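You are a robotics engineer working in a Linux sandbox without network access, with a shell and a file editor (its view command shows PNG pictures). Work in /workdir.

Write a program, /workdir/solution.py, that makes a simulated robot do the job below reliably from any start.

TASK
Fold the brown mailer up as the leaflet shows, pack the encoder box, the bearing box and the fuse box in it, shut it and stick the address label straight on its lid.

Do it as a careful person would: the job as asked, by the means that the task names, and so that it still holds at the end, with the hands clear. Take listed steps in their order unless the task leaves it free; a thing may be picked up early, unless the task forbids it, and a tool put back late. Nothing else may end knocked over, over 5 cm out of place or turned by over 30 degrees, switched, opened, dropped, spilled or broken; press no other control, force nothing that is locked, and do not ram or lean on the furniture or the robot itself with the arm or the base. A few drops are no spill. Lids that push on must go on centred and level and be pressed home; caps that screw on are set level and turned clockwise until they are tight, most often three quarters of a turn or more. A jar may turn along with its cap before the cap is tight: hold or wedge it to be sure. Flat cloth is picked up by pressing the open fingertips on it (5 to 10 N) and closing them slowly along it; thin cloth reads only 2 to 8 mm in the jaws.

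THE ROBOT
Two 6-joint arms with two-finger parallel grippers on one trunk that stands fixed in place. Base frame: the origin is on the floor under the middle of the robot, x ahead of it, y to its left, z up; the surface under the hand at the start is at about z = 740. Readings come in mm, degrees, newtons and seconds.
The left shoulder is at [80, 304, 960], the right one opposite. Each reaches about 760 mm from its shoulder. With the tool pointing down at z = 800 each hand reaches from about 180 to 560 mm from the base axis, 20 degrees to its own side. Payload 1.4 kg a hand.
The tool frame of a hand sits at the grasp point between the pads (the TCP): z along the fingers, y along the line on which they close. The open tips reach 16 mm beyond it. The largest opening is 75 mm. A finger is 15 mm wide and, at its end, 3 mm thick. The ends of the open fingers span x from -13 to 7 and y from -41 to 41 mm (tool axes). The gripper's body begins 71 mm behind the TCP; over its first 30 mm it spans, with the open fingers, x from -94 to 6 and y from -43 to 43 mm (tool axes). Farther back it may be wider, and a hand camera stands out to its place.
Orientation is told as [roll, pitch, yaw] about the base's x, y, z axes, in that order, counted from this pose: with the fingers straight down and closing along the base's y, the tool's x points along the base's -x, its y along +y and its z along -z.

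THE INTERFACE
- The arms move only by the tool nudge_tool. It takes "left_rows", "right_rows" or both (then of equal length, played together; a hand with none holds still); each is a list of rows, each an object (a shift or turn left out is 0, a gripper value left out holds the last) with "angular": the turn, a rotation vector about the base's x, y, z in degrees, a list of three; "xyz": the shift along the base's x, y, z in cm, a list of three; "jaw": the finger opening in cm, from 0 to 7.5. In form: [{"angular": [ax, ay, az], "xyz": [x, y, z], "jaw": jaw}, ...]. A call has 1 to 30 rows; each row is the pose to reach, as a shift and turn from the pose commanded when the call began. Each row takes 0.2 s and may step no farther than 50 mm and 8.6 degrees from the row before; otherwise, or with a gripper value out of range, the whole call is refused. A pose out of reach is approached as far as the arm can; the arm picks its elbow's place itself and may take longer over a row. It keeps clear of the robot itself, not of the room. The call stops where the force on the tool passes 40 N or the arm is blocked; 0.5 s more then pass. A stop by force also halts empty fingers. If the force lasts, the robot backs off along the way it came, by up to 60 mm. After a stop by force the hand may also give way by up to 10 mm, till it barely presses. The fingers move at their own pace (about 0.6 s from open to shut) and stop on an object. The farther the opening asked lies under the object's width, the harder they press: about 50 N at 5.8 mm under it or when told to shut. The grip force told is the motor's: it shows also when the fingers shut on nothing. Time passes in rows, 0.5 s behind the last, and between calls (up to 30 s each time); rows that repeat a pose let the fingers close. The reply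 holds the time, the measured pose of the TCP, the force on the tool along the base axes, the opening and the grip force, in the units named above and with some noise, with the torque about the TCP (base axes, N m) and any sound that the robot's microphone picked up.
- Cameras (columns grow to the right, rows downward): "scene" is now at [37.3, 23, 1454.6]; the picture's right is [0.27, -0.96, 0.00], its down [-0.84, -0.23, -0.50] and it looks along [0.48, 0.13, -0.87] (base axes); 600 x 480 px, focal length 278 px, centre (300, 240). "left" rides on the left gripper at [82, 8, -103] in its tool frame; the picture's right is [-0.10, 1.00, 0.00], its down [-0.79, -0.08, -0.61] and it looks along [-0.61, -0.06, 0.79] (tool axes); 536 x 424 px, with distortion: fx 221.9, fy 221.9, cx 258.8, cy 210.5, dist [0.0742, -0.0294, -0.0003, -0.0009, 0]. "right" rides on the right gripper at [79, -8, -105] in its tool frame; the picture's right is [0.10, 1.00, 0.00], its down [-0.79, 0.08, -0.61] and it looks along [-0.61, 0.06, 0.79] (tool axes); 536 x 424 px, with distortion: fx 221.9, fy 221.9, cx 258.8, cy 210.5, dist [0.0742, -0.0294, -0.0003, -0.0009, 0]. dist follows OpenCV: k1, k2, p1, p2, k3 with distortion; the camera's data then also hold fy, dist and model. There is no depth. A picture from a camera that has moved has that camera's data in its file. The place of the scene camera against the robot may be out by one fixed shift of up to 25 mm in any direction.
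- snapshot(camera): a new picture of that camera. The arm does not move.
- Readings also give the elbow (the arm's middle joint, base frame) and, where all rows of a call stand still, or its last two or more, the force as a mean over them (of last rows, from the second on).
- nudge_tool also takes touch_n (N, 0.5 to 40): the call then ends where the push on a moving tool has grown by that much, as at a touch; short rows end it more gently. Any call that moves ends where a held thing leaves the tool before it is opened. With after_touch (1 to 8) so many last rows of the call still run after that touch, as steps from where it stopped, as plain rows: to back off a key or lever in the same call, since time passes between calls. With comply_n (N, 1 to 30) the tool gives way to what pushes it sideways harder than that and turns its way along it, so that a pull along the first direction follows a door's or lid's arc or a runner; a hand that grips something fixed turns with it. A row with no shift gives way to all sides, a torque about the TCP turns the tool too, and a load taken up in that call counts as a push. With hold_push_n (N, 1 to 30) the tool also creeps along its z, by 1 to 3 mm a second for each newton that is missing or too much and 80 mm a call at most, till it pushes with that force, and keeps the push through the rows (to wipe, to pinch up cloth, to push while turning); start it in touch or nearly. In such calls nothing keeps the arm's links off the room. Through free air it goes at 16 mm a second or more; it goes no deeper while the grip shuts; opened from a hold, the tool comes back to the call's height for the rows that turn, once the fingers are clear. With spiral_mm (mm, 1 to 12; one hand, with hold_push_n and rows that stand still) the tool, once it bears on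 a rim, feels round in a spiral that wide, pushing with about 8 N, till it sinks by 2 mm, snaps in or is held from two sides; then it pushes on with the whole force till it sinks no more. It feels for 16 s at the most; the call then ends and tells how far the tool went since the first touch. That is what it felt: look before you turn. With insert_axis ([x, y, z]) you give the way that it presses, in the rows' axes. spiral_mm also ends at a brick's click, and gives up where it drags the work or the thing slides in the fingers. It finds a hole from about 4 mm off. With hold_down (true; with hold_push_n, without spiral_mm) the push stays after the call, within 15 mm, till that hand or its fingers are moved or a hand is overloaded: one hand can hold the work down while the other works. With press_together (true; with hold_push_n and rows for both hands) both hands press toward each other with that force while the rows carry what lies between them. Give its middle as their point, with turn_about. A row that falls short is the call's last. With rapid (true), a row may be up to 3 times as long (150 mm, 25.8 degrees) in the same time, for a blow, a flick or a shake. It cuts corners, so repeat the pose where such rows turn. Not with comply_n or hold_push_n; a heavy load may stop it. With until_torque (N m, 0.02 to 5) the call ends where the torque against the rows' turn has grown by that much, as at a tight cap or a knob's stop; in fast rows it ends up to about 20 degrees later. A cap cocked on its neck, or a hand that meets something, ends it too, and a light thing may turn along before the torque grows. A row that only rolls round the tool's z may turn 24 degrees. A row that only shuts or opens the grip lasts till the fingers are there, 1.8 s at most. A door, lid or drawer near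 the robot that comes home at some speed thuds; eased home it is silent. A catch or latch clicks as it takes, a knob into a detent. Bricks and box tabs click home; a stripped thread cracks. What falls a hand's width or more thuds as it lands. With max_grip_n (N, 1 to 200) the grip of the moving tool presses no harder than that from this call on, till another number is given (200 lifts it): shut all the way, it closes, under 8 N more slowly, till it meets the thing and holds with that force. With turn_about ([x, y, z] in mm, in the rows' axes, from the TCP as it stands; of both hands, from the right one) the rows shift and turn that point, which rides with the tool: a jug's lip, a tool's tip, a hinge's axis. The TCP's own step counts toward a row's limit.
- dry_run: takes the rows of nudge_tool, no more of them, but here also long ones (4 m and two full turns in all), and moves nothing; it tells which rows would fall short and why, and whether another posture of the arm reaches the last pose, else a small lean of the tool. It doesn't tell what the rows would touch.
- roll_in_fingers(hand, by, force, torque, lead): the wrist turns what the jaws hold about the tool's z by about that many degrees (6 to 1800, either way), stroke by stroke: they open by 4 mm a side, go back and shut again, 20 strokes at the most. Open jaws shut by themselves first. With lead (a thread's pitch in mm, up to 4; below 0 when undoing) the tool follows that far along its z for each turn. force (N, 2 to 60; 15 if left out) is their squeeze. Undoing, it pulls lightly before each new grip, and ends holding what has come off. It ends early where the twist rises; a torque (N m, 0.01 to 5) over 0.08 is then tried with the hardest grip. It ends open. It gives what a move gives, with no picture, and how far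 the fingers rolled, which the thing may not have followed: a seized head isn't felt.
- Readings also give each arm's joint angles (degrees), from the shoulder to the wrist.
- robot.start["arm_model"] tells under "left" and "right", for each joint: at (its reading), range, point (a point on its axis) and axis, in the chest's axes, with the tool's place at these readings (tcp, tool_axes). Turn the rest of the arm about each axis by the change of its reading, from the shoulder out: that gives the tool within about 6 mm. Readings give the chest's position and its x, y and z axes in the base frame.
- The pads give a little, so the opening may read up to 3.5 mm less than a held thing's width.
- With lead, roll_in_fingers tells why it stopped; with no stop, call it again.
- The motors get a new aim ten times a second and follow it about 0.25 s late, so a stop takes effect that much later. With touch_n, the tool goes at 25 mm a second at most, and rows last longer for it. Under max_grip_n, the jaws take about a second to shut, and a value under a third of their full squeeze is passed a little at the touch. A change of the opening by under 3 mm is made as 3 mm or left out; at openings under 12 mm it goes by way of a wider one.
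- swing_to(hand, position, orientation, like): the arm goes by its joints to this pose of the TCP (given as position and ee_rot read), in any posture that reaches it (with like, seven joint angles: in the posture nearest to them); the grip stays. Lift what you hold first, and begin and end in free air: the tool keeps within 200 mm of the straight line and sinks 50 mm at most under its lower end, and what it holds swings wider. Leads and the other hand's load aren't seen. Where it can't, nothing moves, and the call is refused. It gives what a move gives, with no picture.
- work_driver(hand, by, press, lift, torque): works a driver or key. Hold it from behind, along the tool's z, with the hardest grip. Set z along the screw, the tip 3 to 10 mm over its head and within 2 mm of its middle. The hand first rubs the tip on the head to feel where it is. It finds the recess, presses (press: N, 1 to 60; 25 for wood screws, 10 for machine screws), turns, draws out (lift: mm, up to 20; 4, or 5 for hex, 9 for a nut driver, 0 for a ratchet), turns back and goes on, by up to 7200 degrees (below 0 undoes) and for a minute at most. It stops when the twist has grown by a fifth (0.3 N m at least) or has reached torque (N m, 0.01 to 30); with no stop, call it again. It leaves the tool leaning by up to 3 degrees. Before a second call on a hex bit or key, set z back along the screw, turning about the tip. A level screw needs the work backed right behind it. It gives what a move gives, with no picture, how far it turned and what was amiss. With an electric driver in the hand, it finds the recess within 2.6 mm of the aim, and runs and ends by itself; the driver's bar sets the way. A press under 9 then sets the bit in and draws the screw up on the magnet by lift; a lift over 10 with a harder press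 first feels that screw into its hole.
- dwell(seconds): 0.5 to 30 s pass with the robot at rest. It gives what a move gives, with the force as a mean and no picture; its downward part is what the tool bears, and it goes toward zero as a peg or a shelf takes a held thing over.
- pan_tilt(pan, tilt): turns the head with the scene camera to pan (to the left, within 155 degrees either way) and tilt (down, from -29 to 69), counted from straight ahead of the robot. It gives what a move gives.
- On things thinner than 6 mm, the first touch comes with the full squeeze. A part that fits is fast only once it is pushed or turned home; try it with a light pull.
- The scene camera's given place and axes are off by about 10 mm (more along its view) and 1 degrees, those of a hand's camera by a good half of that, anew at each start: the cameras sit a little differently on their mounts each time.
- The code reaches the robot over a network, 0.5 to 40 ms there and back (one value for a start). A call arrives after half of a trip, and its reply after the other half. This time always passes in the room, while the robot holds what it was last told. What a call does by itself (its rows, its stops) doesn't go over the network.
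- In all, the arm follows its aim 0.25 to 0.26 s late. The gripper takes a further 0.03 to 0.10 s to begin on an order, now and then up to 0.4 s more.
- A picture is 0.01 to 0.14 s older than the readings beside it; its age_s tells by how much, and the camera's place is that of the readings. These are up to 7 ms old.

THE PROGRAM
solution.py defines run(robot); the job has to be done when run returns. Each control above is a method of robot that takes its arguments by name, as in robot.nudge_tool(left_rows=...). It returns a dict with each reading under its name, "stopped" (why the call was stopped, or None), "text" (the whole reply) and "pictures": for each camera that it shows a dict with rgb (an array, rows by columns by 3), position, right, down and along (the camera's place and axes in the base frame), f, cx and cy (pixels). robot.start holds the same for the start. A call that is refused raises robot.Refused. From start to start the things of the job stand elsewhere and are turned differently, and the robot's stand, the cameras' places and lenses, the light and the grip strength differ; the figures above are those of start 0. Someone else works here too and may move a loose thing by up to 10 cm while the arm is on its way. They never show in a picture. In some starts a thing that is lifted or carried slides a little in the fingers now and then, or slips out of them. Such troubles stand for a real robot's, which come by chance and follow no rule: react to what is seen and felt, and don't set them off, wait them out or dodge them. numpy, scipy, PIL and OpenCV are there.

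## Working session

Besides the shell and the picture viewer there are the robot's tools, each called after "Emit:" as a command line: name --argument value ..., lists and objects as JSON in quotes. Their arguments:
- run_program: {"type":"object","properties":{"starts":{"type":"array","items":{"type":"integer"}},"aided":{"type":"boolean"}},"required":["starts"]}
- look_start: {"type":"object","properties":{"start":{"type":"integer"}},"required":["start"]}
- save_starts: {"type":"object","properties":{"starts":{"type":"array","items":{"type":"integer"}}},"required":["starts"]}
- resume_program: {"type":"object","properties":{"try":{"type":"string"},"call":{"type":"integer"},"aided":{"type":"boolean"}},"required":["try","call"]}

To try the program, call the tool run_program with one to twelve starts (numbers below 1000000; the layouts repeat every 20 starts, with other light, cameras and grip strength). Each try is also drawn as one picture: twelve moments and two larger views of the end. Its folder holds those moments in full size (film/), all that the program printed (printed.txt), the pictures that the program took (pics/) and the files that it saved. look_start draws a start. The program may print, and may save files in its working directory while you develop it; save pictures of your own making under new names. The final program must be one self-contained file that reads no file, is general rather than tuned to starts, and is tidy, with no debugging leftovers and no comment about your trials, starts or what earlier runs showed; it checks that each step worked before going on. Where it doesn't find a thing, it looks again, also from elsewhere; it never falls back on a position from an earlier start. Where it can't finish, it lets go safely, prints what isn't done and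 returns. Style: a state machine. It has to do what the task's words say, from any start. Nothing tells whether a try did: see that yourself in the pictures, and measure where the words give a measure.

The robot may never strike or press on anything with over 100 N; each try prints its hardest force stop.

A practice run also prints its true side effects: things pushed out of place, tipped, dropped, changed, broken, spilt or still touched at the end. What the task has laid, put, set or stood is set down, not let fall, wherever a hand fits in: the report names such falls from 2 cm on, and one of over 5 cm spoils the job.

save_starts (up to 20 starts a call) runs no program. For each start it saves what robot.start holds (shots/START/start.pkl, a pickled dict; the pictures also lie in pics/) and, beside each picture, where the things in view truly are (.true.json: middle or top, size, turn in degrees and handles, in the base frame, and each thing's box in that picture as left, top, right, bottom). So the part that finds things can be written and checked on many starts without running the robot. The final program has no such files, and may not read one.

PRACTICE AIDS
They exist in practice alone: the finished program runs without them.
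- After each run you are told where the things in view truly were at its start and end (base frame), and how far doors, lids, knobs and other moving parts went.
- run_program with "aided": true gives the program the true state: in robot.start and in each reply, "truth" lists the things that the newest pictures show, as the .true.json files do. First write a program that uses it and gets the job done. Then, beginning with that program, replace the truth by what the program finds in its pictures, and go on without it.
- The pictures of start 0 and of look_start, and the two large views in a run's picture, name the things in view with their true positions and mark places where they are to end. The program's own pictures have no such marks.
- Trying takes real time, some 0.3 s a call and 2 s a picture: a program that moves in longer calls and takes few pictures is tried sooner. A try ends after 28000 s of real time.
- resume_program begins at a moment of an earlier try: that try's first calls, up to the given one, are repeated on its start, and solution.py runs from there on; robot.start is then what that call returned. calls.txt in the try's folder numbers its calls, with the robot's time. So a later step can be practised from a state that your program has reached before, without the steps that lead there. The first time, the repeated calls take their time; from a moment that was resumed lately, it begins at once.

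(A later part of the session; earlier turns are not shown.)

```bash
cd /workdir && cat src/f_work.py src/g_plan.py src/dev.py expbase.py
```

```text
# ------------------------------------------------------- working on the card

TIP = np.array([1.0, 0, 16])        # the middle of the fingers' ends
OUTER, INNER = 1, -1
CREASE = 0.6                        # N mm with which each millimetre of a crease resists


def ray(angle):
    """The direction of a flap that is bent by this angle, as (inward, up)."""
    return np.array([-cosd(angle), sind(angle)])


def blend(keys, rows):
    """Rows of numbers that lead evenly from each key to the next."""
    keys = np.array(keys, float)
    return [a + (b - a) * (i + 1) / rows for a, b in zip(keys, keys[1:]) for i in range(rows)]


class Bench:
    """One hand's work across a crease of the mailer, told as (inward, up) from a point on the crease.

    The fingers close in that plane. The hand is the one whose camera then faces the robot."""

    def __init__(self, rig, mailer, hinge, out, camera_side):
        self.rig, self.origin = rig, mailer.pose([*hinge, -CARD / 2])
        self.axes = np.array([-mailer.pose.R @ out, Z])
        self.camera_side = mailer.pose.R @ camera_side
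        self.arm, self.other = (rig.left, rig.right)[::1 if np.cross(out, camera_side)[2] > 0 else -1]

    def hand(self, at, lean, width=0.0, pad=OUTER):
        """The tool's pose with one pad's end at a point and the hand's top leaning outward."""
        R = tool_axes(np.array([sind(lean), -cosd(lean)]) @ self.axes, self.camera_side)
        middle = np.asarray(at) + pad * width / 2 * np.array([cosd(lean), sind(lean)])
        return Pose(self.origin + middle @ self.axes - R @ TIP, R)

    def pad(self, pad):
        """Where one pad's end is now."""
        pose = self.arm.pose
        across = self.axes @ pose.R[:, 1]
        return self.axes @ (pose(TIP) - self.origin) - pad * self.arm.width / 2 * across * np.sign(across[0])

    def step(self, at, lean, width=0.0, pad=OUTER, jaw=None, push=(0, 0)):
        return Step(self.hand(at, lean, width, pad), jaw, np.asarray(push, float) @ self.axes)

    def play(self, steps, settle=1, **options):
        return self.rig.play({self.arm: steps}, settle, **options)

    def enter(self, step, drop=30, jaw=0):
        above = step.pose.shifted(Z * drop)
        self.rig.reach(self.arm, above, jaw)
        self.play(line(above, step.pose, mm=12))

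    def rise(self, height=40):
        self.play(line(self.arm.goal, self.arm.goal.shifted(Z * height), mm=20), 0)

    def hold(self, inward, lean, aside=0.0, force=22):
        """The other hand presses the card down with its closed fingers, leaning away."""
        pose = self.hand((inward, CARD / 2), -lean).shifted(self.camera_side * aside)
        self.rig.reach(self.other, pose.shifted(Z * 25), 0)
        steps = line(pose.shifted(Z * 25), pose.shifted(-3 * Z), mm=8)
        self.rig.play({self.other: steps + [Step(steps[-1].pose, push=-Z * force * k) for k in (0.5, 1)]}, 1)

    def let_go(self):
        pose = self.other.pose
        self.rig.play({self.other: [Step(pose)] + line(pose, pose.shifted(Z * 30))})

    def crack(self, length, width, tilt=42, force=22):
        """Breaks a flat crease: one pad takes the flap's edge, the other presses inside the crease, the hand tips inward."""
        table = -CARD / 2
        outer = lambda gap, lean=7, up=0, **how: self.step((-length - gap, table + up), lean, width, **how)
        self.enter(outer(8, up=12), jaw=width)
        self.play(line(self.arm.goal, outer(8).pose, mm=5) + [outer(8, push=(0, -3))]
                  + [outer(gap, push=(2.5, -2.5)) for gap in (4, 0, -3, -4)])
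        gap = -length - self.pad(OUTER)[0]
        self.play([outer(gap, lean, push=(0, -force * k)) for lean, k in ((5, 0.15), (3, 0.2), (2.3, 0.35), (2.3, 0.5))])
        at = np.array([self.pad(INNER)[0], CARD / 2])
        inner = lambda lean, width, k, jaw=None, off=(0, 0): self.step(at + off, lean, width, INNER, jaw, (0, -force * k))
        self.play([inner(2.3, width, 0.7, width - 4), inner(1.3, width - 1, 1), inner(0.3, width - 1, 1),
                   inner(-0.7, width - 2, 1, width - 11)], 2, max_grip_n=8)
        at[0], held = self.pad(INNER)[0], self.arm.width
        self.play([inner(-lean, held, 1) for lean in np.linspace(3, tilt, 12)])
        loose = min(self.arm.width + 3.5, 75)
        self.play([inner(-tilt, self.arm.width, 0.35)], 0)
        self.play([inner(-tilt, loose, 0.2, loose), inner(-tilt, loose, 0, off=(0, 2)), inner(-tilt, loose, 0, off=(-2, 6))]
                  + [inner(-tilt + 4 * i, loose, 0, off=(-2 - 2 * i, 6 + 13 * i)) for i in (1, 2, 3)], 0, max_grip_n=200)

    def behind(self, angle, radius, lean, push=0.0, base=(0, 0)):
        """The closed fingers' ends on the back of a flap."""
        at = base + ray(angle) * radius - ray(angle + 90) * (CARD / 2 + 3)
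        return self.step(np.maximum(at, [-999, 2.5]), lean, jaw=0, push=ray(angle + 90) * push)

    def sweep(self, keys, crease, rows=5):
        """Turns a cracked flap with the closed fingers; the keys are (angle, radius, lean)."""
        self.enter(self.behind(*keys[0]))
        rows = np.array([keys[0]] + blend(keys, rows))
        self.play([self.behind(*row, 1.2 * CREASE * crease / row[1] * (row[0] > last[0])) for last, row in zip(rows, rows[1:])])


def bench_for(rig, mailer, flap):
    """The bench at a flap's crease, the flap's length and the opening that spans it."""
    kind, s, e = (*flap, 0, 0)[:3] if isinstance(flap, tuple) else (flap, 1, 0)
    hinge, out, camera_side, length, width = {
        "wing": ((s * WING_HINGE, 170.5), s * X, -Y, 63.7, 69),
        "ear": ((s * EAR_HINGE, e * 80), s * X, -Y, 41.7, 52),
        "inner": ((s * INNER_HINGE, -24), s * X, s * Y, 71.3, 74),
        "tuck": ((-15, TUCK_HINGE), Y, -X, 65.9, 70),
        "wall": ((-30, s * HALF_DEPTH), s * Y, -X, 72.5, 75)}[kind]
    return Bench(rig, mailer, hinge, out, camera_side), length, width


def crack(rig, mailer, flap, swap):
    bench, length, width = bench_for(rig, mailer, flap)
    if swap:
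        bench.arm = bench.other
    bench.crack(length, width)


def fold_wing(rig, mailer, s):
    bench = bench_for(rig, mailer, ("wing", s))[0]
    bench.hold(92, 30, aside=8)
    bench.sweep([(0, 82, 40), (0, 46, 40), (45, 42, 40), (90, 40, 38), (135, 36, 32), (178, 34, 30)], 80)
    bench.play([bench.behind(180, 34, 30, 5)], 2)
    bench.play([bench.behind(*row) for row in blend([(180, 34, 30), (130, 36, 32), (80, 42, 35)], 4)], 0)
    bench.rise()
    bench.let_go()


def fold_ear(rig, mailer, s, e):
    bench = bench_for(rig, mailer, ("ear", s, e))[0]
    bench.hold(115, 25)
    bench.sweep([(0, 60, 40), (0, 34, 40), (45, 31, 40), (85, 30, 35), (115, 30, 30)], 68)
    bench.play([bench.behind(*row) for row in blend([(115, 30, 30), (45, 34, 35)], 4)], 0)
    bench.rise()
    bench.let_go()


def fold_tuck(rig, mailer):
    bench = bench_for(rig, mailer, "tuck")[0]
    bench.hold(72, 36)
    bench.sweep([(0, 84, 40), (0, 50, 40), (45, 48, 40), (90, 44, 40), (135, 38, 36), (178, 32, 34)], 144)
    bench.play([bench.behind(180, 32, 34, 7)], 2)
    bench.play([bench.behind(*row) for row in blend([(180, 32, 34), (130, 36, 34), (80, 42, 35)], 4)], 0)
    bench.rise()
    bench.let_go()


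def raise_back(rig, mailer, top=80):
    """Lifts the lid by the foot of its standing tuck, which bends the back wall's crease."""
    bench = Bench(rig, mailer, (-15, HALF_DEPTH), Y, -X)
    length = TUCK_HINGE - HALF_DEPTH + CARD / 2 + 3
    at = lambda angle, gap, along, lift: bench.step(
        ray(angle) * (length + gap) + ray(angle + 90) * 5, 25, jaw=0, push=-ray(angle) * along + ray(angle + 90) * lift)
    bench.hold(60, 25)
    bench.enter(at(0, 12, 0, 0))
    bench.play([at(0, gap, along, 0) for gap, along in ((6, 0), (1, 1), (0, 2), (0, 3))])
    for part in np.split(np.linspace(3, top, 20), 4):
        bench.play([at(angle, 0, 3, 0.7) for angle in part])
    rest = 0.6 * (top - 15)
    bench.play([at(angle, 0, 2, 0) for angle in np.linspace(top, rest, 7)[1:]] + [at(rest, gap, 0, 0) for gap in (4, 12, 25)])
    bench.let_go()


def raise_front(rig, mailer, top=88):
    bench = bench_for(rig, mailer, ("wall", -1))[0]
    bench.hold(45, 15, force=18)
    bench.sweep([(0, 90, 40), (0, 60, 40), (45, 58, 42), (top, 58, 42)], 170)
    bench.play([bench.behind(*row) for row in blend([(top, 58, 42), (35, 62, 42), (25, 85, 42)], 3)], 0)
    bench.rise()
    bench.let_go()

# ------------------------------------------------ where to put the mailer

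HAND_POINTS = np.vstack(hand_parts(60)[2:])
CAMERA_POINTS = np.arange(len(HAND_POINTS)) >= len(HAND_POINTS) - len(hand_parts(60)[-1])


def clear_of_trunk(points):
    """Whether a hand, given by its HAND_POINTS along the last axis but one, keeps off the robot's own shelf."""
    low = points[..., 2] < np.where(CAMERA_POINTS, 855, 900)
    return (points[..., 0] > np.where(low, 165, 70)).all(-1)


def yielded(step):
    """Roughly the pose that has to be commanded for a step's push."""
    twist = np.cross(step.pose.R @ WRIST_TO_TCP / 1000, step.push) / STIFFNESS[-1]
    return step.pose.nudged(np.r_[2 * step.push + np.cross(twist, step.pose.R @ WRIST_TO_TCP), np.degrees(twist)])


def thinned(poses, mm=14.0, deg=6.0):
    kept = []
    for pose in poses:
        if not any(np.linalg.norm(pose.p - k.p) < mm and np.trace(pose.R.T @ k.R) > 1 + 2 * cosd(deg) for k in kept):
            kept.append(pose)
    return kept


class Sketch:
    """Stands in for the rig and only notes the steps that some work on the mailer takes, in the mailer's frame."""

    class Hand:
        def __init__(self, side):
            self.side, self.steps, self.width = side, [], 0.0

    def __init__(self, work, mailer):
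        self.left, self.right = self.Hand("left"), self.Hand("right")
        work(self, Mailer((0, 0, 0), mailer.angles))

    def reach(self, arm, pose, jaw=None):
        self.play({arm: [Step(pose, jaw)]})

    def play(self, paths, settle=0, **options):
        for arm, steps in paths.items():
            for step in steps:
                arm.width = arm.width if step.jaw is None else step.jaw
                arm.steps.append(Step(step.pose, arm.width, step.push))
            arm.pose = arm.goal = steps[-1].pose
        return True


def placed(places, points):
    """Points of the mailer's frame for each of many places (x, y, yaw)."""
    c, s = cosd(places[:, 2:]), sind(places[:, 2:])
    x, y, z = np.asarray(points, float).T
    return np.stack([places[:, :1] + c * x - s * y, places[:, 1:2] + s * x + c * y, z + 0 * c], -1)


def reach_left(arm, steps, places):
    """For each place of the mailer, the degrees that the arm has to spare over the steps."""
    spare = np.full(len(places), 30.0)
    turns = Rotation.from_euler("z", places[:, 2:], degrees=True).as_matrix()
    for pose in thinned([yielded(step) for step in steps] + [step.pose for step in steps]):
        live = np.nonzero(spare > 0)[0]
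        margin = arm.margin(Pose(placed(places[live], [pose.p])[:, 0], turns[live] @ pose.R))
        spare[live] = np.minimum(spare[live], np.where(clear_of_trunk(placed(places[live], pose(HAND_POINTS))), margin, -1))
    return spare

import pickle, os, glob
np.set_printoptions(precision=1, suppress=True, linewidth=200)
def truth(o): return {t['name'].replace('brown mailer ',''):t for t in o.get('truth',[])}
def mailer_truth(o):
    t=truth(o)['brown mailer']; return flat_pose(t['centre'][0],t['centre'][1],743,t['yaw'])
def strip(o): return {k:v for k,v in o.items() if k not in('pictures',)}
SHORT={'front wall':'F','back wall':'B','lid':'Lid','tuck flap':'T'}
for s_ in SIDES:
    for a_,b_ in (('outer wall','o'),('wall top','t'),('inner wall','i'),('front ear','fe'),('back ear','be'),('lid wing','w')): SHORT[f'{s_} {a_}']=s_[0].upper()+b_
def angles(o):
    t=truth(o); m=t.get('brown mailer')
    return (f"M{[round(x) for x in m['centre']]} {m['yaw']:.0f} t{m['tilt']:.0f} " if m else '')+' '.join(f"{v}={t[k]['now']:.0f}" for k,v in SHORT.items() if k in t and abs(t[k]['now'])>0.6)
class Counting:
    def __init__(s,robot,n=0): s._r=robot; s.n=n; s.start=robot.start; s.Refused=robot.Refused; s.last=robot.start
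    def __getattr__(s,name):
        f=getattr(s._r,name)
        def call(**k):
            s.n+=1; o=f(**k); s.last=o
            for ln in o['text'].split('\n'):
                if any(w in ln.lower() for w in('sound','click','thud','heard')): print('   SOUND',s.n,ln[:150])
            return o
        return call
def save(obj,rig,name):
    r=rig.robot; rig.robot=None; rep=rig.reply; rig.reply=strip(rep)
    dump((r.n,r.last['clock'] if 'clock' in r.last else rep['clock'],rep['left_position'],rep['right_position'],obj),f'ck_{r.n}_{name}.pkl'); rig.robot=r; rig.reply=rep; print(f'== checkpoint {name}: call {r.n} t={rep["clock"]}')
class Pk(pickle.Pickler):
    def persistent_id(s,o): return o.__name__ if isinstance(o,type) and globals().get(o.__name__) is o and o.__module__==Pose.__module__ else None
class Unp(pickle.Unpickler):
    def persistent_load(s,n): return globals()[n]
def dump(o,f):
    with open(f,'wb') as h: Pk(h).dump(o)
def undump(f): return Unp(open(f,'rb')).load()
def restore(robot):
    """the newest checkpoint whose clock and hands match robot.start"""
    st=robot.start
    if st.get('clock',1)==0: return None
    best=None
    for f in sorted(glob.glob('/workdir/runs/*/ck_*.pkl'),key=os.path.getmtime,reverse=True)[:150]:
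        try: n,t,l,r,obj=Unp(open(f,'rb')).load()
        except Exception: continue
        e=np.abs(np.r_[l,r]-np.r_[st['left_position'],st['right_position']]).max()+min(abs(st['clock']-t),5)
        if best is None or e<best[0]-.3: best=e,f,n,obj
    print('restored',best[1],round(best[0],1)); return best[2:]
import inspect
def quick_cal(rig,blank):
    park={a:Pose([330,-a.link.sign*330,930],from_rpy([0,-10,0])) for a in rig.arms.values()}
    rig.play({a:line(a.goal,park[a]) for a in park}); S=[]
    for a in park:
        s=-a.link.sign
        for yaw,tx,ty,d in ((0,0,0,290),(-45,0,-25,230),(-100,15,0,290),(-90,-30,-15,200),(-20,-35,0,230),(30,0,-15,260),(0,-10,10,190)):
            R=turn([tx*s,ty,0])@turn(Z*s*yaw)@FINGERS_DOWN
            cam=blank.pose([0,30,0])-R@unit([-.3,0,.95])*d; P=Pose(cam-R@[82,0,-103],R)
            P.p[2]=max(P.p[2],815)
            while a.margin(P)<4: P=Pose(P.p+unit(a.link.root-P.p)*[3,3,0],turn(np.cross(P.R[:,2],unit((P.p-a.link.root)*[1,1,0])))@P.R)
            rig.go(a,P,settle=2); v=rig.look(a); v.doubt=np.array([12.]*3+[4.]*3); S.append(Sighting(a,v,blank))
        rig.go(a,park[a],settle=0)
        a.cast=float(np.median([x.view.cast for x in S if x.arm is a]))
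    print([x.agreeing for x in S])
    B,e=calibrate(list(park),[x for x in S if x.agreeing>70],blank); print('cal',B.place,e)
    for a in park: print(a.errors)
    return B
def to_truth(rig,B,M):
    G=M*B.pose.inv()
    for a in rig.arms.values():
        T=G*a.root(a.errors); a.errors[9:12]=rotvec(T.R); a.errors[6:9]=T(a.link.root)-a.link.root; a.goal=a.pose
def resume(robot):
    n,obj=restore(robot); robot=Counting(robot,n); rig=obj[0]; rig.robot=robot; rig.take(robot.start); rig.soft=0
    for a in rig.arms.values():
        if not hasattr(a,'heading'): a.heading=np.zeros(6)
    if not hasattr(rig,'headroom'): rig.headroom=850.
    return (robot,)+tuple(obj)
PARK=lambda a:Pose([330,-a.link.sign*330,930],from_rpy([0,-10,0]))
TRUE={('wall',-1):'front wall',('wall',1):'back wall','lid':'lid','tuck':'tuck flap'}
for s_,n_ in((-1,'left'),(1,'right')): TRUE.update({('outer',s_):n_+' outer wall',('top',s_):n_+' wall top',('inner',s_):n_+' inner wall',('ear',s_,-1):n_+' front ear',('ear',s_,1):n_+' back ear',('wing',s_):n_+' lid wing'})
def now(rig,snap=False):
    o=rig.robot.snapshot(camera='scene') if snap else rig.robot.last
    t=truth(o); A=getattr(rig,'A',np.zeros(len(PANELS))).copy(); P=getattr(rig,'P',None)
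    if 'brown mailer' in t: m=t['brown mailer']; P=[m['centre'][0],m['centre'][1],m['yaw']]; rig.tilt=m['tilt']
    for n,k in TRUE.items():
        if k in t: A[INDEX[n]]=t[k]['now']
    rig.A,rig.P=A,P; return Mailer(P,A)
def state(rig,only=False):
    m=now(rig); old=getattr(rig,'shown',np.zeros(len(PANELS))); rig.shown=np.where((np.abs(m.angles-old)>.9)|(not only),m.angles,old)
    return f'M{np.round(m.place)} '+(f't{rig.tilt:.0f} ' if getattr(rig,'tilt',0)>.9 else '')+' '.join(f'{SHORT[k]}={m[n]:.0f}' for n,k in TRUE.items() if (abs(m[n]-old[INDEX[n]])>.9 if only else abs(m[n])>.6))
_play=Rig.play
def _shown(self,paths,settle=0,**k):
    fs=[f for f in inspect.stack(0)[1:5] if f.function not in('play','go')]; tag=fs[0].function
    for a,st in paths.items():
        m=min(a.margin(s.pose) for s in st)
        if m<1: print('OUT OF REACH',tag,a.side,round(m,1),st[-1].pose.p,[a.joints_for(s.pose) for s in st if a.margin(s.pose)==m][0]); raise SystemExit
    ok=_play(self,paths,settle,**k); M=now(self).pose
    if tag not in QUIET or not ok:
        print(f'[{self.robot.n}] {tag}: '+''.join(f'{a.side[0]}{M.inv()(a.pose(TIP))} e{a.pose.minus(a.goal)[:3]@M.R} w{a.width:.0f} ' for a in paths)+state(self,True))
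    if not ok and not self.soft: raise SystemExit
    return ok
QUIET={'reach','rise'}
Rig.play=_shown
def done(rig,name,*extra,snap=True):
    now(rig,snap); print('##',name,state(rig)); save((rig,)+extra,rig,name)
def park(rig,*arms):
    for a in arms or rig.arms.values(): rig.reach(a,PARK(a))
def run(robot):
    try: main(robot)
    except SystemExit: print('aborted')
DEEP=cv2.distanceTransform((PANEL_MAP>=0).astype('u1'),cv2.DIST_L2,5)/2
def depth(p): i=np.clip((np.asarray(p)[...,:2]+300)*2,0,1199).astype(int); return DEEP[i[...,1],i[...,0]]
def upright(arm,p,lean=10,back=8):
    R=turn(X*lean*arm.link.sign)@turn(-Y*back)@FINGERS_DOWN; return Pose(p-R@TIP,R)
def drag(rig,m,to,N=7):
    T=flat_pose(to[0],to[1],743,to[2]); d=T.minus(m.pose); n=int(max(abs(d[5])/5,np.linalg.norm(d[:3])/14))+1
    way=[m.pose.nudged(d*k/n) for k in range(n+1)]
    g=np.array([(u,v,0) for u in range(-230,231,10) for v in range(-110,271,10)],float); g=g[depth(g)>16]
    mid=way[n//2]; c=mid([0,25,0]); pts={}
    for a in (rig.left,rig.right):
        want=c+Y*-a.link.sign*125; want[0]=np.clip(want[0],385,430)
        pts[a]=g[np.argmin(np.linalg.norm(mid(g)-want,axis=1))]
    tr={a:[upright(a,w(pts[a])) for w in way] for a in pts}
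    rig.play({a:line(a.goal,t[0].shifted(Z*70),jaw=0) for a,t in tr.items()})
    rig.play({a:line(a.goal,t[0].shifted(Z*12))+line(t[0].shifted(Z*12),t[0].shifted(-Z*2),mm=6)+[Step(t[0].shifted(-Z*2),push=-Z*N)] for a,t in tr.items()},settle=1)
    rig.play({a:[Step(q.shifted(-Z*2),push=-Z*N+unit(q.p-p.p)*N*.5) for p,q in zip(t,t[1:])] for a,t in tr.items()},settle=1)
    rig.play({a:[Step(a.pose,push=-Z*N)]*2+[Step(a.pose)]+line(a.pose,a.pose.shifted(Z*70)) for a in tr})
BOXES={'encoder box':(85,52),'bearing box':(75,48),'fuse box':(65,42)}
def above(arm,p,yaw,lean=0):
    az=np.degrees(np.arctan2(*(p-arm.link.root)[1::-1])); yaw=az+wrap(yaw-az,180)
    R=turn(Z*yaw)@FINGERS_DOWN; P=Pose(p-R@TIP,R); way=unit((p-arm.link.root)*[1,1,0])
    for t in range(0,41,2):
        Rt=turn(np.cross(way,Z)*t)@R; P=Pose(p-Rt@TIP,Rt)
        if min(arm.margin(P),arm.margin(P.shifted(Z*60)))>3: break
    return P
def pick(rig,arm,name):
    t=truth(rig.robot.snapshot(camera='scene'))[name]; P=above(arm,np.array([*t['centre'][:2],743.]),t['yaw'])
    rig.play({arm:line(arm.goal,P.shifted(Z*60),jaw=75)+line(P.shifted(Z*60),P,mm=15)},settle=1)
    rig.play({arm:[Step(P,jaw=BOXES[name][1]+6)]*2}); rig.play({arm:[Step(P,jaw=0)]},settle=4,max_grip_n=15); print('picked',name,arm.width,arm.squeeze)
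    rig.go(arm,P.shifted(Z*60),mm=20); return P
def put(rig,arm,P):
    rig.play({arm:line(arm.goal,P.shifted(Z*50))+line(P.shifted(Z*50),P.shifted(-Z*2),mm=12)},settle=1)
    rig.play({arm:[Step(P,jaw=min(75,arm.width+15))]*2+line(P,P.shifted(Z*60),mm=20)},max_grip_n=200)
def carry(rig,arm,at,cam,to,w=40):
    """pinches a standing panel at mailer point `at`"""
    M=now(rig).pose; R=tool_axes(-Z,cam); G=Pose(np.array(at,float)-R@TIP,R); H=M*G
    rig.reach(arm,H.shifted(Z*45),w); rig.play({arm:line(arm.goal,H,mm=15)},settle=1)
    rig.play({arm:[Step(H,jaw=j) for j in (w*.6,w*.3,0)]},settle=2,max_grip_n=200)
    T=flat_pose(to[0],to[1],743,to[2]); d=T.minus(M); n=int(max(abs(d[5])/6,np.linalg.norm(d[:3])/20))+1
    rig.play({arm:[Step((M.nudged(d*(k+1)/n)*G).shifted(Z*1)) for k in range(n)]},settle=1)
    H=arm.goal; rig.play({arm:[Step(H,jaw=j) for j in (12,25,w)]+line(H,H.shifted(Z*50),mm=20)})
```

```bash
cd /workdir && cat exp.py && cat mk.sh p.sh vt.py && sed -n 1,520p old/expbase1.py | grep -n "^def \|^class " && ls runs | tail -5
```

```text
def main(robot):
    robot,rig,*_=resume(robot); L,R=rig.left,rig.right
    P=pick(rig,L,'fuse box'); put(rig,L,above(L,np.array([300,560,743.]),-155)); park(rig,L)
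    QUIET.update(['drag'])
    for w in (-50,-10,4): drag(rig,now(rig,1),(370,10,w)); print(state(rig))
    done(rig,'dragged')
    crack(rig,now(rig),'tuck',0); done(rig,'tc')
    fold_tuck(rig,now(rig)); done(rig,'tuck')
    raise_back(rig,now(rig)); done(rig,'back')
#!/bin/bash
cd /workdir; cat src/[a-z]_*.py src/dev.py expbase.py ${1:-exp.py} > solution.py; python3 -m py_compile solution.py
#!/bin/bash
# p.sh [n lines] : printed text of the newest run without the holder's column
d=$(ls -d runs/*|tail -1); sed -E "s/\| ${H:-r} tip[^|]*//" $d/printed.txt | head -${1:-100}
from solution import *
import json,time,sys
def lv(f):
    f=f.replace('.png','').replace('.json',''); d=json.load(open(f+'.json')); d['rgb']=cv2.imread(f+'.png')[...,::-1].copy(); return View(d)
def last(k=-1): return sorted(glob.glob('/workdir/runs/*'))[k]
def sheet(ims,cols,out='v/a.png',scale=1):
    h=max(i.shape[0] for i in ims); w=max(i.shape[1] for i in ims)
    ims=[np.pad(i,((0,h-i.shape[0]),(0,w-i.shape[1]),(0,0))) for i in ims]
    while len(ims)%cols: ims.append(ims[0]*0)
    S=np.vstack([np.hstack(ims[i:i+cols]) for i in range(0,len(ims),cols)])
    cv2.imwrite(out,cv2.resize(S,None,fx=scale,fy=scale,interpolation=cv2.INTER_AREA if scale<1 else cv2.INTER_CUBIC)[...,::-1])
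def gam(i,g=.7): return (255*(i/255.)**g).astype('u1')
def pic(f,crop=(130,90,470,360)):
    im=gam(cv2.imread(f)[...,::-1])
    if 'scene' in f: im=cv2.resize(im[crop[1]:crop[3],crop[0]:crop[2]],(536,424),interpolation=cv2.INTER_CUBIC)
    else: im=im[::-1,::-1]
    im=np.ascontiguousarray(im); cv2.putText(im,os.path.basename(f)[:-4],(4,416),0,.55,(255,255,0),2); return im
if __name__=='__main__':
    # vt.py run from to [cols] [scale]
    a=sys.argv; d=last() if a[1]=='.' else glob.glob(f'/workdir/runs/{a[1]}*')[0]
    fs=[f for f in sorted(glob.glob(d+'/pics/*.png'),key=lambda f:int(os.path.basename(f).split('_')[0])) if int(a[2])<=int(os.path.basename(f).split('_')[0])<=int(a[3])]
    print(len(fs)); sheet([pic(f) for f in fs],int(a[4]) if len(a)>4 else 3,scale=float(a[5]) if len(a)>5 else .8)
def tru(s):
    o={}
    for c in('left','right','scene'):
        d=json.load(open(f'/workdir/shots/{s}/pics/000_{c}.true.json')); o.update({t['name']:t for t in d['things']})
    return o
2:def hand(M,at,along,cam,ref=TIP):
4:def quick_cal(rig,blank):
21:def to_truth(rig,B,M):
26:def show(rig,tag,M=None,cam=None):
34:def touch(rig,arm,P,depth=7):
41:def resume(robot):
47:def fpose(M,at,out,tilt,cam,w,finger=1):
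55:def _logged(self,rows,options):
62:def straddle(rig,arm,M,at,out,cam,T,w0=75,W=20,G=9):
76:def press(rig,arm,H,N=20,jaw=70,**k):
78:def e2(a): return np.array([-cosd(a),sind(a)])
79:def chainP(t1,t2,r): return 73*e2(t1)+7*e2(t1+t2/2)+r*e2(t1+t2)
80:def retreat(rig,arm,d=90,**k):
82:def crease(length,a): return 0.04*length*min(a,15)*(a>0)
83:def follow(rig,paths,rows=4,most=8,tag=None,M=None,keep=False,**k):
98:def now(rig,place=None):
107:class Flap:
135:def pinch_wall(rig,arm,M,s,e,f0,t0,t1,a=26,h=35,grip=20):
146:def curl(rig,arm,M,s,start,key,r=44):
156:class Plane:
225:def hold(rig,arm,M,u,v,lean,back=0,N=20,jaw=0,high=100):
232:def curl2(s,keys,d,w=45,F=1.5):
242:def vclose(s,t1,t2,r=48,end=12):
258:def unhold(rig,arm,high=70):
260:def spin(rig,arm,m,to,N=10,yaw0=0,at=(0,0)):
269:def pivot_wall(rig,arm,M,s,e,f0,top,t0,t1,a=30,h=45,grip=8,deep=4):
284:def depth(p): i=np.clip((np.asarray(p)[...,:2]+300)*2,0,1199).astype(int); return DEEP[i[...,1],i[...,0]]
285:def upright(arm,p,lean=10,back=8):
287:def drag(rig,m,to,N=7):
301:def holdw(rig,arm,p,lean,back=0,N=20,high=70,side=0):
306:def scoop(s,L,length,keys,F=4,t0=10,high=40,rows=5,w=0):
325:def _guarded(self,paths,settle=0,**k):
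332:def run(robot):
335:def strad(rig,arm,M,edge,out,cam,T,gap=5,W=22,G=8,t0=-2.6,back=True):
353:def strad(rig,arm,M,edge,out,cam,T,w0=75,W=22,G=8):
375:def holdw(rig,arm,p,lean,back=0,N=20,high=70,jaw=0,yaw=0):
381:def above(arm,p,yaw,lean=0):
388:def pick(rig,arm,name):
393:def put(rig,arm,P):
397:def swing_test(rig,arm):
403:def sweep(s,keys,mom=100,approach=True,rows=5):
411:def carry(rig,arm,to,u=-25,z=38):
420:def lean_axes(M,out,back,yaw=0):
423:def holdm(rig,arm,M,u,v,out,back=0,N=22,high=90,jaw=0):
428:def ear(rig,arm,s,e,lean,back,top=115,a=33,h=42,give=22):
444:def hulls(w):
449:def clear(pose,w,m,skip=()):
455:def earpose(m,s,e,psi,out,back,yaw,a,h,give=20,gap=0,f=1):
460:def ear2(rig,arm,s,e,keys,a=33,h=42,give=20):
471:def push_chain(s,keys,r=55,rows=4):
479:def wallhand(M,s,u,v,z,w,pitch,tilt=0):
483:def tab(rig,s=-1):
486:def push3(s,keys,rows=4,approach=True):
496:def vclose2(pl,t1,t2,deep=(32,58,64),r=52,w=54):
515:def poke(m,name,angle,at,R,gap=0,f=0):
088_start4
089_start4
090_start4
091_start4
092_start4
```

View /workdir/start0/pics/000_scene.png

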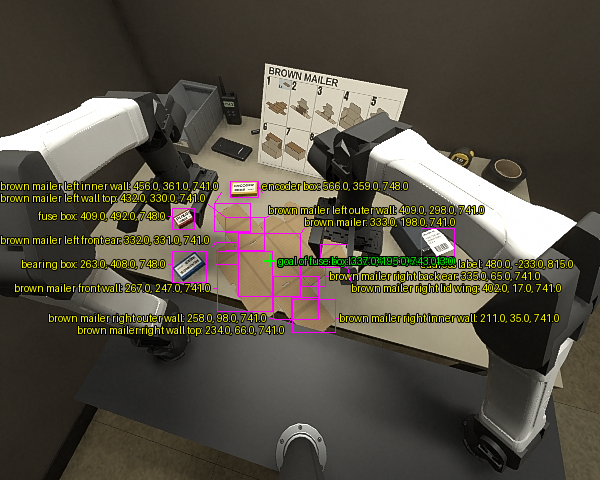

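```bash
cd /workdir && sed -n 156,224p old/expbase1.py && sed -n 400,518p old/expbase1.py
```

```text
class Plane:
    """2-D work across a crease: x inward from the hinge, z up from it"""
    def __init__(s,rig,arm,M,hinge,out,cam=-Y):
        s.rig,s.arm,s.M,s.hinge,s.out,s.cam=rig,arm,M,np.array([hinge[0],hinge[1],-1.5]),np.array(out,float),cam
    def P(s,xz,t,w):
        p,s.arm.ref=fpose(s.M,s.hinge-s.out*xz[0]+Z*xz[1],s.out,-t,s.cam,w,-1); return p
    def W(s,f): return s.M.R@(-s.out*f[0]+Z*f[1])
    def tip(s):
        p=s.M.inv()(s.arm.pose(s.arm.ref))-s.hinge; return np.array([-p@s.out,p[2]])
    def lift(s,L,length,top,w=60,F=6,deep=14,tilt=18,t0=4):
        rig,arm,P,W,M=s.rig,s.arm,s.P,s.W,s.M; n=lambda a:e2(a+90); z0=-1.2
        at=lambda r,z:P((-r,z),t0,w)
        rig.play({arm:line(arm.goal,at(L+14,95),jaw=w)+line(at(L+14,95),at(L+5,12),mm=25)},settle=1)
        rig.play({arm:line(arm.goal,at(L+5,z0),mm=5)+[Step(at(L+5,z0),push=W((0,-4)))]},settle=1); show(rig,'down',M)
        rig.play({arm:[Step(at(L+2,z0),push=W((F*.5,-4)))]+[Step(at(L,z0),push=W((F,-k))) for k in (3,2,1)]},settle=1); show(rig,'edge',M)
        L=L-np.clip(s.tip()[0]+L,-3,6)
        def arc(a):
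            k=np.interp(a,[55,95],[0,1]); t=np.interp(a,[30,80],[t0,tilt])
            return Step(P(e2(a)*(L-deep*k)+n(a)*(z0-.3*k),t,w),push=W(-e2(a)*F*(1-k)+n(a)*crease(length,a)/(L-deep*k)))
        A=np.r_[np.arange(4,min(top,40),4.),np.linspace(40,top,int((top-40)/6)+1)]
        for i in range(0,len(A),6): rig.play({arm:[arc(a) for a in A[i:i+6]]},settle=1); show(rig,f'lift{A[i:i+6][-1]:.0f}',M)
        return arc
    def close(s,t1,t2,r=50):
        rig,arm,P,W,M=s.rig,s.arm,s.P,s.W,s.M
        def st(a,t,d,w,gap=0):
            # the outer pad touches the wall's top corner, tip d past it
            c=73*e2(a)-1.5*e2(a+90); f=np.array([sind(t),-cosd(t)]); y=np.array([cosd(t),sind(t)])
            return Step(P(c+f*d-y*gap,t,w),jaw=w)
        t=min(45,90-t1)
        S=st(t1,t,-45,60,5).pose
        rig.play({arm:line(arm.goal,S.shifted(Z*40),jaw=60)+line(S.shifted(Z*40),S,mm=20)},settle=1); show(rig,'ready',M)
        keys=np.array([(t1,t,-45,60,5),(t1,t,12,60,4),(t1+10,min(45,80-t1),18,60,0),(65,27,25,58,0),(90,2,32,56,0),(90,1,45,36,0),(90,0,52,12,0)],float)
        for k0,k1 in zip(keys,keys[1:]):
            rig.play({arm:[st(*(k0+(k1-k0)*x)) for x in np.arange(1,6)/5]},settle=1); show(rig,f'close{k1}',M)
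        if r==0: return st
        rig.play({arm:[Step(arm.goal,jaw=0)]},settle=3,max_grip_n=30); show(rig,'pinch',M,arm.side)
        rig.play({arm:[Step(arm.goal,jaw=30)]*2},settle=1,max_grip_n=200); show(rig,'open',M)
        rig.go(arm,arm.goal.shifted(Z*90),mm=20,settle=1); show(rig,'free',M,arm.side)
    def grab(s,L,w,F=6,t0=4,high=95):
        rig,arm,P,W,M=s.rig,s.arm,s.P,s.W,s.M; z0=-1.2
        at=lambda r,z:P((-r,z),t0,w)
        rig.play({arm:line(arm.goal,at(L+14,high),jaw=w)+line(at(L+14,high),at(L+7,12),mm=25)},settle=1)
        rig.play({arm:line(arm.goal,at(L+7,z0),mm=5)+[Step(at(L+7,z0),push=W((0,-4)))]},settle=1); show(rig,'down',M)
        rig.play({arm:[Step(at(L+4,z0),push=W((F*.4,-3))),Step(at(L+1,z0),push=W((F*.7,-3)))]+[Step(at(L,z0),push=W((F,-k))) for k in (3,2,1)]},settle=1); show(rig,'edge',M)
        return np.clip(s.tip()[0]+L,-3,6)
    def curl(s,keys,w=45):
        rig,arm,P,W,M=s.rig,s.arm,s.P,s.W,s.M; n=lambda a:e2(a+90)
        inw=s.grab(151.3,w)
        def st(t1,t2,deep,t,F):
            a=t1+t2
            return Step(P(73*e2(t1)+(78.3-deep-inw)*e2(a)-1.3*n(a),t,w),push=W(-e2(a)*F+n(a)*min(a/25,1)*.7))
        keys=np.array([(0,0,0,4,6)]+keys,float)
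        for k0,k1 in zip(keys,keys[1:]):
            rig.play({arm:[st(*(k0+(k1-k0)*x)) for x in np.arange(1,6)/5]},settle=1); show(rig,f'curl{k1}',M)
    def crack(s,L,length,top,w=45,F=6):
        rig,arm,P,W,M=s.rig,s.arm,s.P,s.W,s.M; n=lambda a:e2(a+90)
        L=L-s.grab(L,w)
        arc=lambda a:Step(P(e2(a)*L-n(a)*1.2,4,w),push=W(-e2(a)*F+n(a)*crease(length,a)/L))
        rig.play({arm:[arc(a) for a in np.linspace(4,top,int(top/4))]},settle=1); show(rig,f'lift{top}',M)
        a=top*.6
        rig.play({arm:[Step(P(e2(a)*L-n(a)*1.2,4,w),push=W(-e2(a)*F/3)),Step(P(e2(a*.7)*(L+10),4,w)),Step(P(e2(a*.7)*(L+25),4,w))]},settle=1); show(rig,'off',M)
    def sweep(s,keys,approach=True):
        """closed fingers: (angle, radius, tilt) of the tip behind a flap"""
        rig,arm,P,W,M=s.rig,s.arm,s.P,s.W,s.M; n=lambda a:e2(a+90)
        st=lambda a,r,t:Step(P(np.maximum(e2(a)*r-n(a)*4.5,[-999,2.5]),t,0),jaw=0)
        keys=np.array(keys,float); S=st(*keys[0]).pose
        if approach: rig.play({arm:line(arm.goal,S.shifted(Z*25),jaw=0)+line(S.shifted(Z*25),S,mm=10)},settle=1); show(rig,'behind',M)
        for k0,k1 in zip(keys,keys[1:]):
            rig.play({arm:[st(*(k0+(k1-k0)*x)) for x in np.arange(1,6)/5]},settle=1); show(rig,f'sweep{k1}',M)
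    rig.take(rig.robot.swing_to(hand=arm.side,position=P.p.tolist(),orientation=rpy.tolist())); print(rig.reply['text'][:300])
    arm.command=P; print('after swing',arm.link.forward(arm.q).minus(P))
    m=arm.link.inverse(P); rig.resync(arm); print('resync says',arm.link.inverse(arm.command)-(m+2.5*np.array([0.5, -0.8, 1, -1, 1, 1])))
def sweep(s,keys,mom=100,approach=True,rows=5):
    """closed fingers: (angle, radius, tilt) of the tip behind a flap"""
    rig,arm,P,W,M=s.rig,s.arm,s.P,s.W,s.M; n=lambda a:e2(a+90)
    st=lambda a,r,t,f=0:Step(P(np.maximum(e2(a)*r-n(a)*4.5,[-999,2.5]),t,0),jaw=0,push=W(n(a)*f*mom/r))
    keys=np.array(keys,float); S=st(*keys[0]).pose
    if approach: rig.play({arm:line(arm.goal,S.shifted(Z*25),jaw=0)+line(S.shifted(Z*25),S,mm=10)},settle=1); show(rig,'behind',M)
    for k0,k1 in zip(keys,keys[1:]):
        rig.play({arm:[st(*(k0+(k1-k0)*x),f=(k1[0]>k0[0])*1.2) for x in np.arange(1,rows+1)/rows]},settle=1); show(rig,f'sweep{k1}',M)
def carry(rig,arm,to,u=-25,z=38):
    m=now(rig); M=m.pose; F=m[('wall',-1)]; v=-46.5-(z+12)/np.tan(np.radians(max(F,45))); arm.ref=TIP
    H=hand(M,[u,v,z],-Z,-X)
    rig.play({arm:line(arm.goal,H.shifted(Z*65),jaw=62)+line(H.shifted(Z*65),H,mm=20)},settle=1)
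    rig.play({arm:[Step(H.shifted(M.R@[0,(-46.5-v)*k/6,12*k/6]),jaw=62-62*k/6) for k in range(1,7)]},settle=2,max_grip_n=200); show(rig,'pinched',M)
    q=M.inv()(arm.pose(TIP)); H=hand(M,q+Z*2,-Z,-X)
    M2=M.shifted(M.R@[0,q[1]+46.5,0]); G=M2.inv()*H; T=flat_pose(to[0],to[1],743,to[2]); d=T.minus(M2); n=int(max(abs(d[5])/6,np.linalg.norm(d[:3])/20))+1
    rig.play({arm:[Step(M2.nudged(d*(k+1)/n)*G) for k in range(n)]},settle=1); show(rig,'carried',T)
    H=arm.goal; rig.play({arm:[Step(H,jaw=j) for j in (12,25,40,62)]+line(H,H.shifted(Z*65),mm=20)}); show(rig,'off',T)
def lean_axes(M,out,back,yaw=0):
    """top toward mailer +u by out, toward the front by back; camera toward the front"""
    return M.R@turn(X*back)@turn(Y*out)@turn(Z*yaw)@tool_axes(-Z,-Y)
def holdm(rig,arm,M,u,v,out,back=0,N=22,high=90,jaw=0):
    if getattr(arm,'holding',0): unhold(rig,arm,high)
    R=lean_axes(M,out,back); H=Pose(M([u,v,0])-R@TIP,R); arm.ref=TIP
    rig.play({arm:line(arm.goal,H.shifted(Z*high),jaw=jaw)+line(H.shifted(Z*high),H.shifted(Z*20))+line(H.shifted(Z*20),H.shifted(-Z*3),mm=8)+[Step(H.shifted(-Z*3),push=-Z*N*k) for k in (.5,1)]},settle=1)
    show(rig,'hold',M); arm.holding=1
def ear(rig,arm,s,e,lean,back,top=115,a=33,h=42,give=22):
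    m=now(rig); M=m.pose; f0=m[('wall',e)]; R=lean_axes(M,s*lean,back); arm.ref=TIP
    def st(psi,gap=0,a=a,f=1):
        k=np.clip(psi/15,0,1)*f; mm=m.bent({('wall',e):f0+give*k*max(cosd(psi),0),('ear',s,e):psi}); F=mm.frame(('ear',s,e)); n=F.R[:,2]
        half=8*abs(n@R[:,0])+3*abs(n@R[:,1])
        return Step(Pose(F([s*(85+a),e*(46.5+h),-3-half-gap])-R@TIP,R),jaw=0,push=n*1.5*k)
    S=st(0,7).pose; A=S.shifted(M.R@[s*40,0,12])
    rig.play({arm:line(arm.goal,A.shifted(Z*60),jaw=0)+line(A.shifted(Z*60),A,mm=25)+line(A,S,mm=15)},settle=1); show(rig,'behind',M)
    for p0,p1 in((0,40),(40,80),(80,top)):
        rig.play({arm:[st(p) for p in np.linspace(p0,p1,6)[1:]]},settle=1); show(rig,f'ear{p1}',M)
    B=st(55,4,f=0).pose
    rig.play({arm:[st(p,f=0) for p in np.linspace(top,60,4)[1:]]+line(B,B.shifted(M.R@[s*30,0,15]),mm=15)},settle=1); show(rig,'off',M)
from scipy.spatial import ConvexHull
_g=np.array([(u,v,-1.5) for u in np.arange(-243,244,4.) for v in np.arange(-119,276,4.)]); _o=PANEL_MAP[((_g[:,1]+300)*2).astype(int),((_g[:,0]+300)*2).astype(int)]
SKIN,SKIN_PANEL=np.vstack([_g[_o>=0],RIM]),np.r_[_o[_o>=0],RIM_PANEL]
_H={}
def hulls(w):
    w=round(w)
    if w not in _H: _H[w]=[ConvexHull(p).equations for p in hand_parts(w)]
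    return _H[w]
PARTS=['f-','f+','body','wrist','cam']
def clear(pose,w,m,skip=()):
    """nearest (gap, part, panel) and the lowest point of body"""
    keep=~np.isin(SKIN_PANEL,[INDEX[k] for k in skip]); q=pose.inv()(m.locate(SKIN[keep],SKIN_PANEL[keep]))
    D=np.array([(q@h[:,:3].T+h[:,3]).max(1) for h in hulls(w)])-1.5; i,j=np.unravel_index(D.argmin(),D.shape)
    low=min(pose(p)[:,2].min() for p in hand_parts(w)[2:])-740
    return f'{D[i,j]:.0f} {PARTS[i]} {PANELS[SKIN_PANEL[keep][j]].name} low{low:.0f}'
def earpose(m,s,e,psi,out,back,yaw,a,h,give=20,gap=0,f=1):
    R=lean_axes(m.pose,s*out,back,-s*yaw); k=np.clip(psi/15,0,1)*f
    mm=m.bent({('wall',e):m[('wall',e)]+give*k*max(cosd(psi),0),('ear',s,e):psi}); F=mm.frame(('ear',s,e)); n=F.R[:,2]
    half=8*abs(n@R[:,0])+3*abs(n@R[:,1])
    return Step(Pose(F([s*(85+a),e*(46.5+h),-3-half-gap])-R@TIP,R),jaw=0,push=n*1.5*k),mm
def ear2(rig,arm,s,e,keys,a=33,h=42,give=20):
    """keys: (psi,out,back,yaw)"""
    m=now(rig); M=m.pose; arm.ref=TIP; keys=np.array(keys,float)
    st=lambda k,gap=0,f=1:earpose(m,s,e,*k,a,h,give,gap,f)[0]
    S=st(keys[0],7).pose; A=S.shifted(M.R@[s*40,0,12])
    rig.play({arm:line(arm.goal,A.shifted(Z*60),jaw=0)+line(A.shifted(Z*60),A,mm=25)+line(A,S,mm=15)},settle=1); show(rig,'behind',M)
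    for k0,k1 in zip(keys,keys[1:]):
        rig.play({arm:[st(k0+(k1-k0)*x) for x in np.arange(1,6)/5]},settle=1); show(rig,f'ear{k1[0]:.0f}',M)
    at=lambda p:np.array([np.interp(p,keys[:,0],c) for c in keys.T])
    B=st(at(55),4,0).pose
    rig.play({arm:[st(at(p),f=0) for p in np.linspace(keys[-1,0],60,4)[1:]]+line(B,B.shifted(M.R@[s*30,0,15]),mm=15)},settle=1); show(rig,'off',M)
def push_chain(s,keys,r=55,rows=4):
    """closed fingers behind the inner wall; keys (t1,t2,tilt,r)"""
    rig,arm,P,W,M=s.rig,s.arm,s.P,s.W,s.M; n=lambda a:e2(a+90)
    st=lambda t1,t2,t,r,f=0:Step(P(np.maximum(chainP(t1,t2,r)-n(t1+t2)*4.5,[-999,2.5]),t,0),jaw=0,push=W(n(t1+t2)*f*1.3))
    keys=np.array(keys,float); S=st(*keys[0]).pose
    rig.play({arm:line(arm.goal,S.shifted(Z*25),jaw=0)+line(S.shifted(Z*25),S,mm=10)},settle=1); show(rig,'behind',M)
    for k0,k1 in zip(keys,keys[1:]):
        rig.play({arm:[st(*(k0+(k1-k0)*x),f=(k1[:2].sum()>k0[:2].sum())) for x in np.arange(1,rows+1)/rows]},settle=1); show(rig,f'chain{k1}',M)
def wallhand(M,s,u,v,z,w,pitch,tilt=0):
    """outer pad's tip at (s*u,v,z); pitch>0: top toward the lid; tilt>0: top outward"""
    R=M.R@turn(-X*pitch)@turn(Y*s*tilt)@tool_axes(-Z,-Y); ref=TIP+Y*(w/2)*np.sign(R[:,1]@(M.R@X)*s)
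    return Pose(M([s*u,v,z])-R@ref,R),ref
def tab(rig,s=-1):
    m=now(rig); a=[m[(k,s)] for k in('outer','top','inner')]; p=m.pose.inv()(m.frame(('inner',s))([s*239.4,0,-1.5]))
    return f'ang{np.array(a)} end u{abs(p[0]):.1f} z{p[2]:.1f}'
def push3(s,keys,rows=4,approach=True):
    """closed fingers behind the inner wall; keys (Lo,Lt,Li,r,tilt)"""
    rig,arm,P,W,M=s.rig,s.arm,s.P,s.W,s.M; n=lambda a:e2(a+90)
    def st(o,t,i,r,tilt,f=0):
        a=o+t+i; p=73*e2(o)+7*e2(o+t)+r*e2(a)-n(a)*(1.5+3*abs(sind(a+90-(180+tilt-90)))*0+3*abs(cosd(a-90+tilt)))
        return Step(P(np.maximum(p,[-999,2.5]),tilt,0),jaw=0,push=W(n(a)*f*50/r))
    keys=np.array(keys,float); S=st(*keys[0]).pose
    if approach: rig.play({arm:line(arm.goal,S.shifted(Z*25),jaw=0)+line(S.shifted(Z*25),S,mm=10)},settle=1); show(rig,'behind',M)
    for k0,k1 in zip(keys,keys[1:]):
        rig.play({arm:[st(*(k0+(k1-k0)*x),f=(k1[:3].sum()>k0[:3].sum())) for x in np.arange(1,rows+1)/rows]},settle=1); show(rig,f'chain{k1}',M)
def vclose2(pl,t1,t2,deep=(32,58,64),r=52,w=54):
    rig,L,M=pl.rig,pl.arm,pl.M; t=45
    def st(a,t,d,w,gap=0):
        c=73*e2(a)-1.5*e2(a+90); f=np.array([sind(t),-cosd(t)]); y=np.array([cosd(t),sind(t)])
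        return Step(pl.P(c+f*d-y*gap,t,w),jaw=w)
    def sh(t): show(rig,f'{t} sq{L.squeeze:.0f} w{L.width:.1f} {tab(rig,int(np.sign(pl.out[0])))}',M)
    arc=lambda b:(t1,t,r*sind(b-90-t),w,w-r*cosd(b-90-t)); b0=min(t1+t2-25,120)
    S=st(*arc(b0)).pose
    rig.play({L:line(L.goal,S.shifted(Z*60+M.R@pl.out*15),jaw=w)+line(S.shifted(Z*60+M.R@pl.out*15),S,mm=20)},settle=1); sh('ready')
    keys=np.array([arc(b0),arc((b0+148)/2),arc(148),(t1+10,45,20,w,0),(65,27,25,56,0),(90,2,deep[0],56,0),(90,1,deep[1],38,0),(90,0,deep[2],30,0)],float)
    for k0,k1 in zip(keys,keys[1:]):
        rig.play({L:[st(*(k0+(k1-k0)*x)) for x in np.arange(1,5)/4]},settle=1); sh(f'close{k1}')
    rig.soft=1
    rig.play({L:[st(90,0,deep[2],w) for w in (25,20,15)]+[Step(st(90,0,deep[2],10).pose,jaw=0)]},settle=3); sh('pinch')
    rig.play({L:[Step(L.goal,jaw=0)]},settle=3); sh('pinch')
    rig.play({L:[Step(L.goal,jaw=13)]},settle=2); sh('ease')
    rig.play({L:[Step(L.goal,jaw=0)]},settle=3); sh('pinch')
    rig.play({L:[Step(L.goal,jaw=30)]*2},settle=1); sh('open')
    rig.go(L,L.goal.shifted(Z*95),mm=20,settle=1); sh('off')
def poke(m,name,angle,at,R,gap=0,f=0):
    """closed tips on the outer face of a panel bent to angle"""
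    F=m.bent({name:angle}).frame(name); n=F.R[:,2]; half=8*abs(n@R[:,0])+3*abs(n@R[:,1])
    return Step(Pose(F([at[0],at[1],-3-half-gap])-R@TIP,R),jaw=0,push=n*f)
```

```bash
cd /workdir && for r in 079 080 081 082 083 084 085 086 087; do d=$(ls -d runs/${r}_* | head -1); ls $d | tr '\n' ' '; echo; done; ls old; ls runs/083_start4/pics | head -30
```

```text
calls.txt ck_145_eased.pkl film film.png log.pkl pics printed.txt solution.py 
calls.txt ck_138_curled.pkl film film.png log.pkl pics printed.txt solution.py 
calls.txt ck_139_curled.pkl film film.png log.pkl pics printed.txt solution.py 
calls.txt ck_154_closed.pkl film film.png log.pkl pics printed.txt solution.py 
calls.txt ck_156_in.pkl ck_160_closed.pkl film film.png log.pkl pics printed.txt solution.py 
calls.txt ck_169_front.pkl film film.png log.pkl pics printed.txt solution.py 
calls.txt ck_169_front.pkl film film.png log.pkl pics printed.txt solution.py 
calls.txt film film.png log.pkl printed.txt solution.py 
calls.txt ck_185_front.pkl film film.png log.pkl pics printed.txt solution.py 
a_geom.py
b_motion.py
c_camera.py
d_blank.py
d_old.py
dev.py
expbase1.py
200_left.json
200_left.png
```

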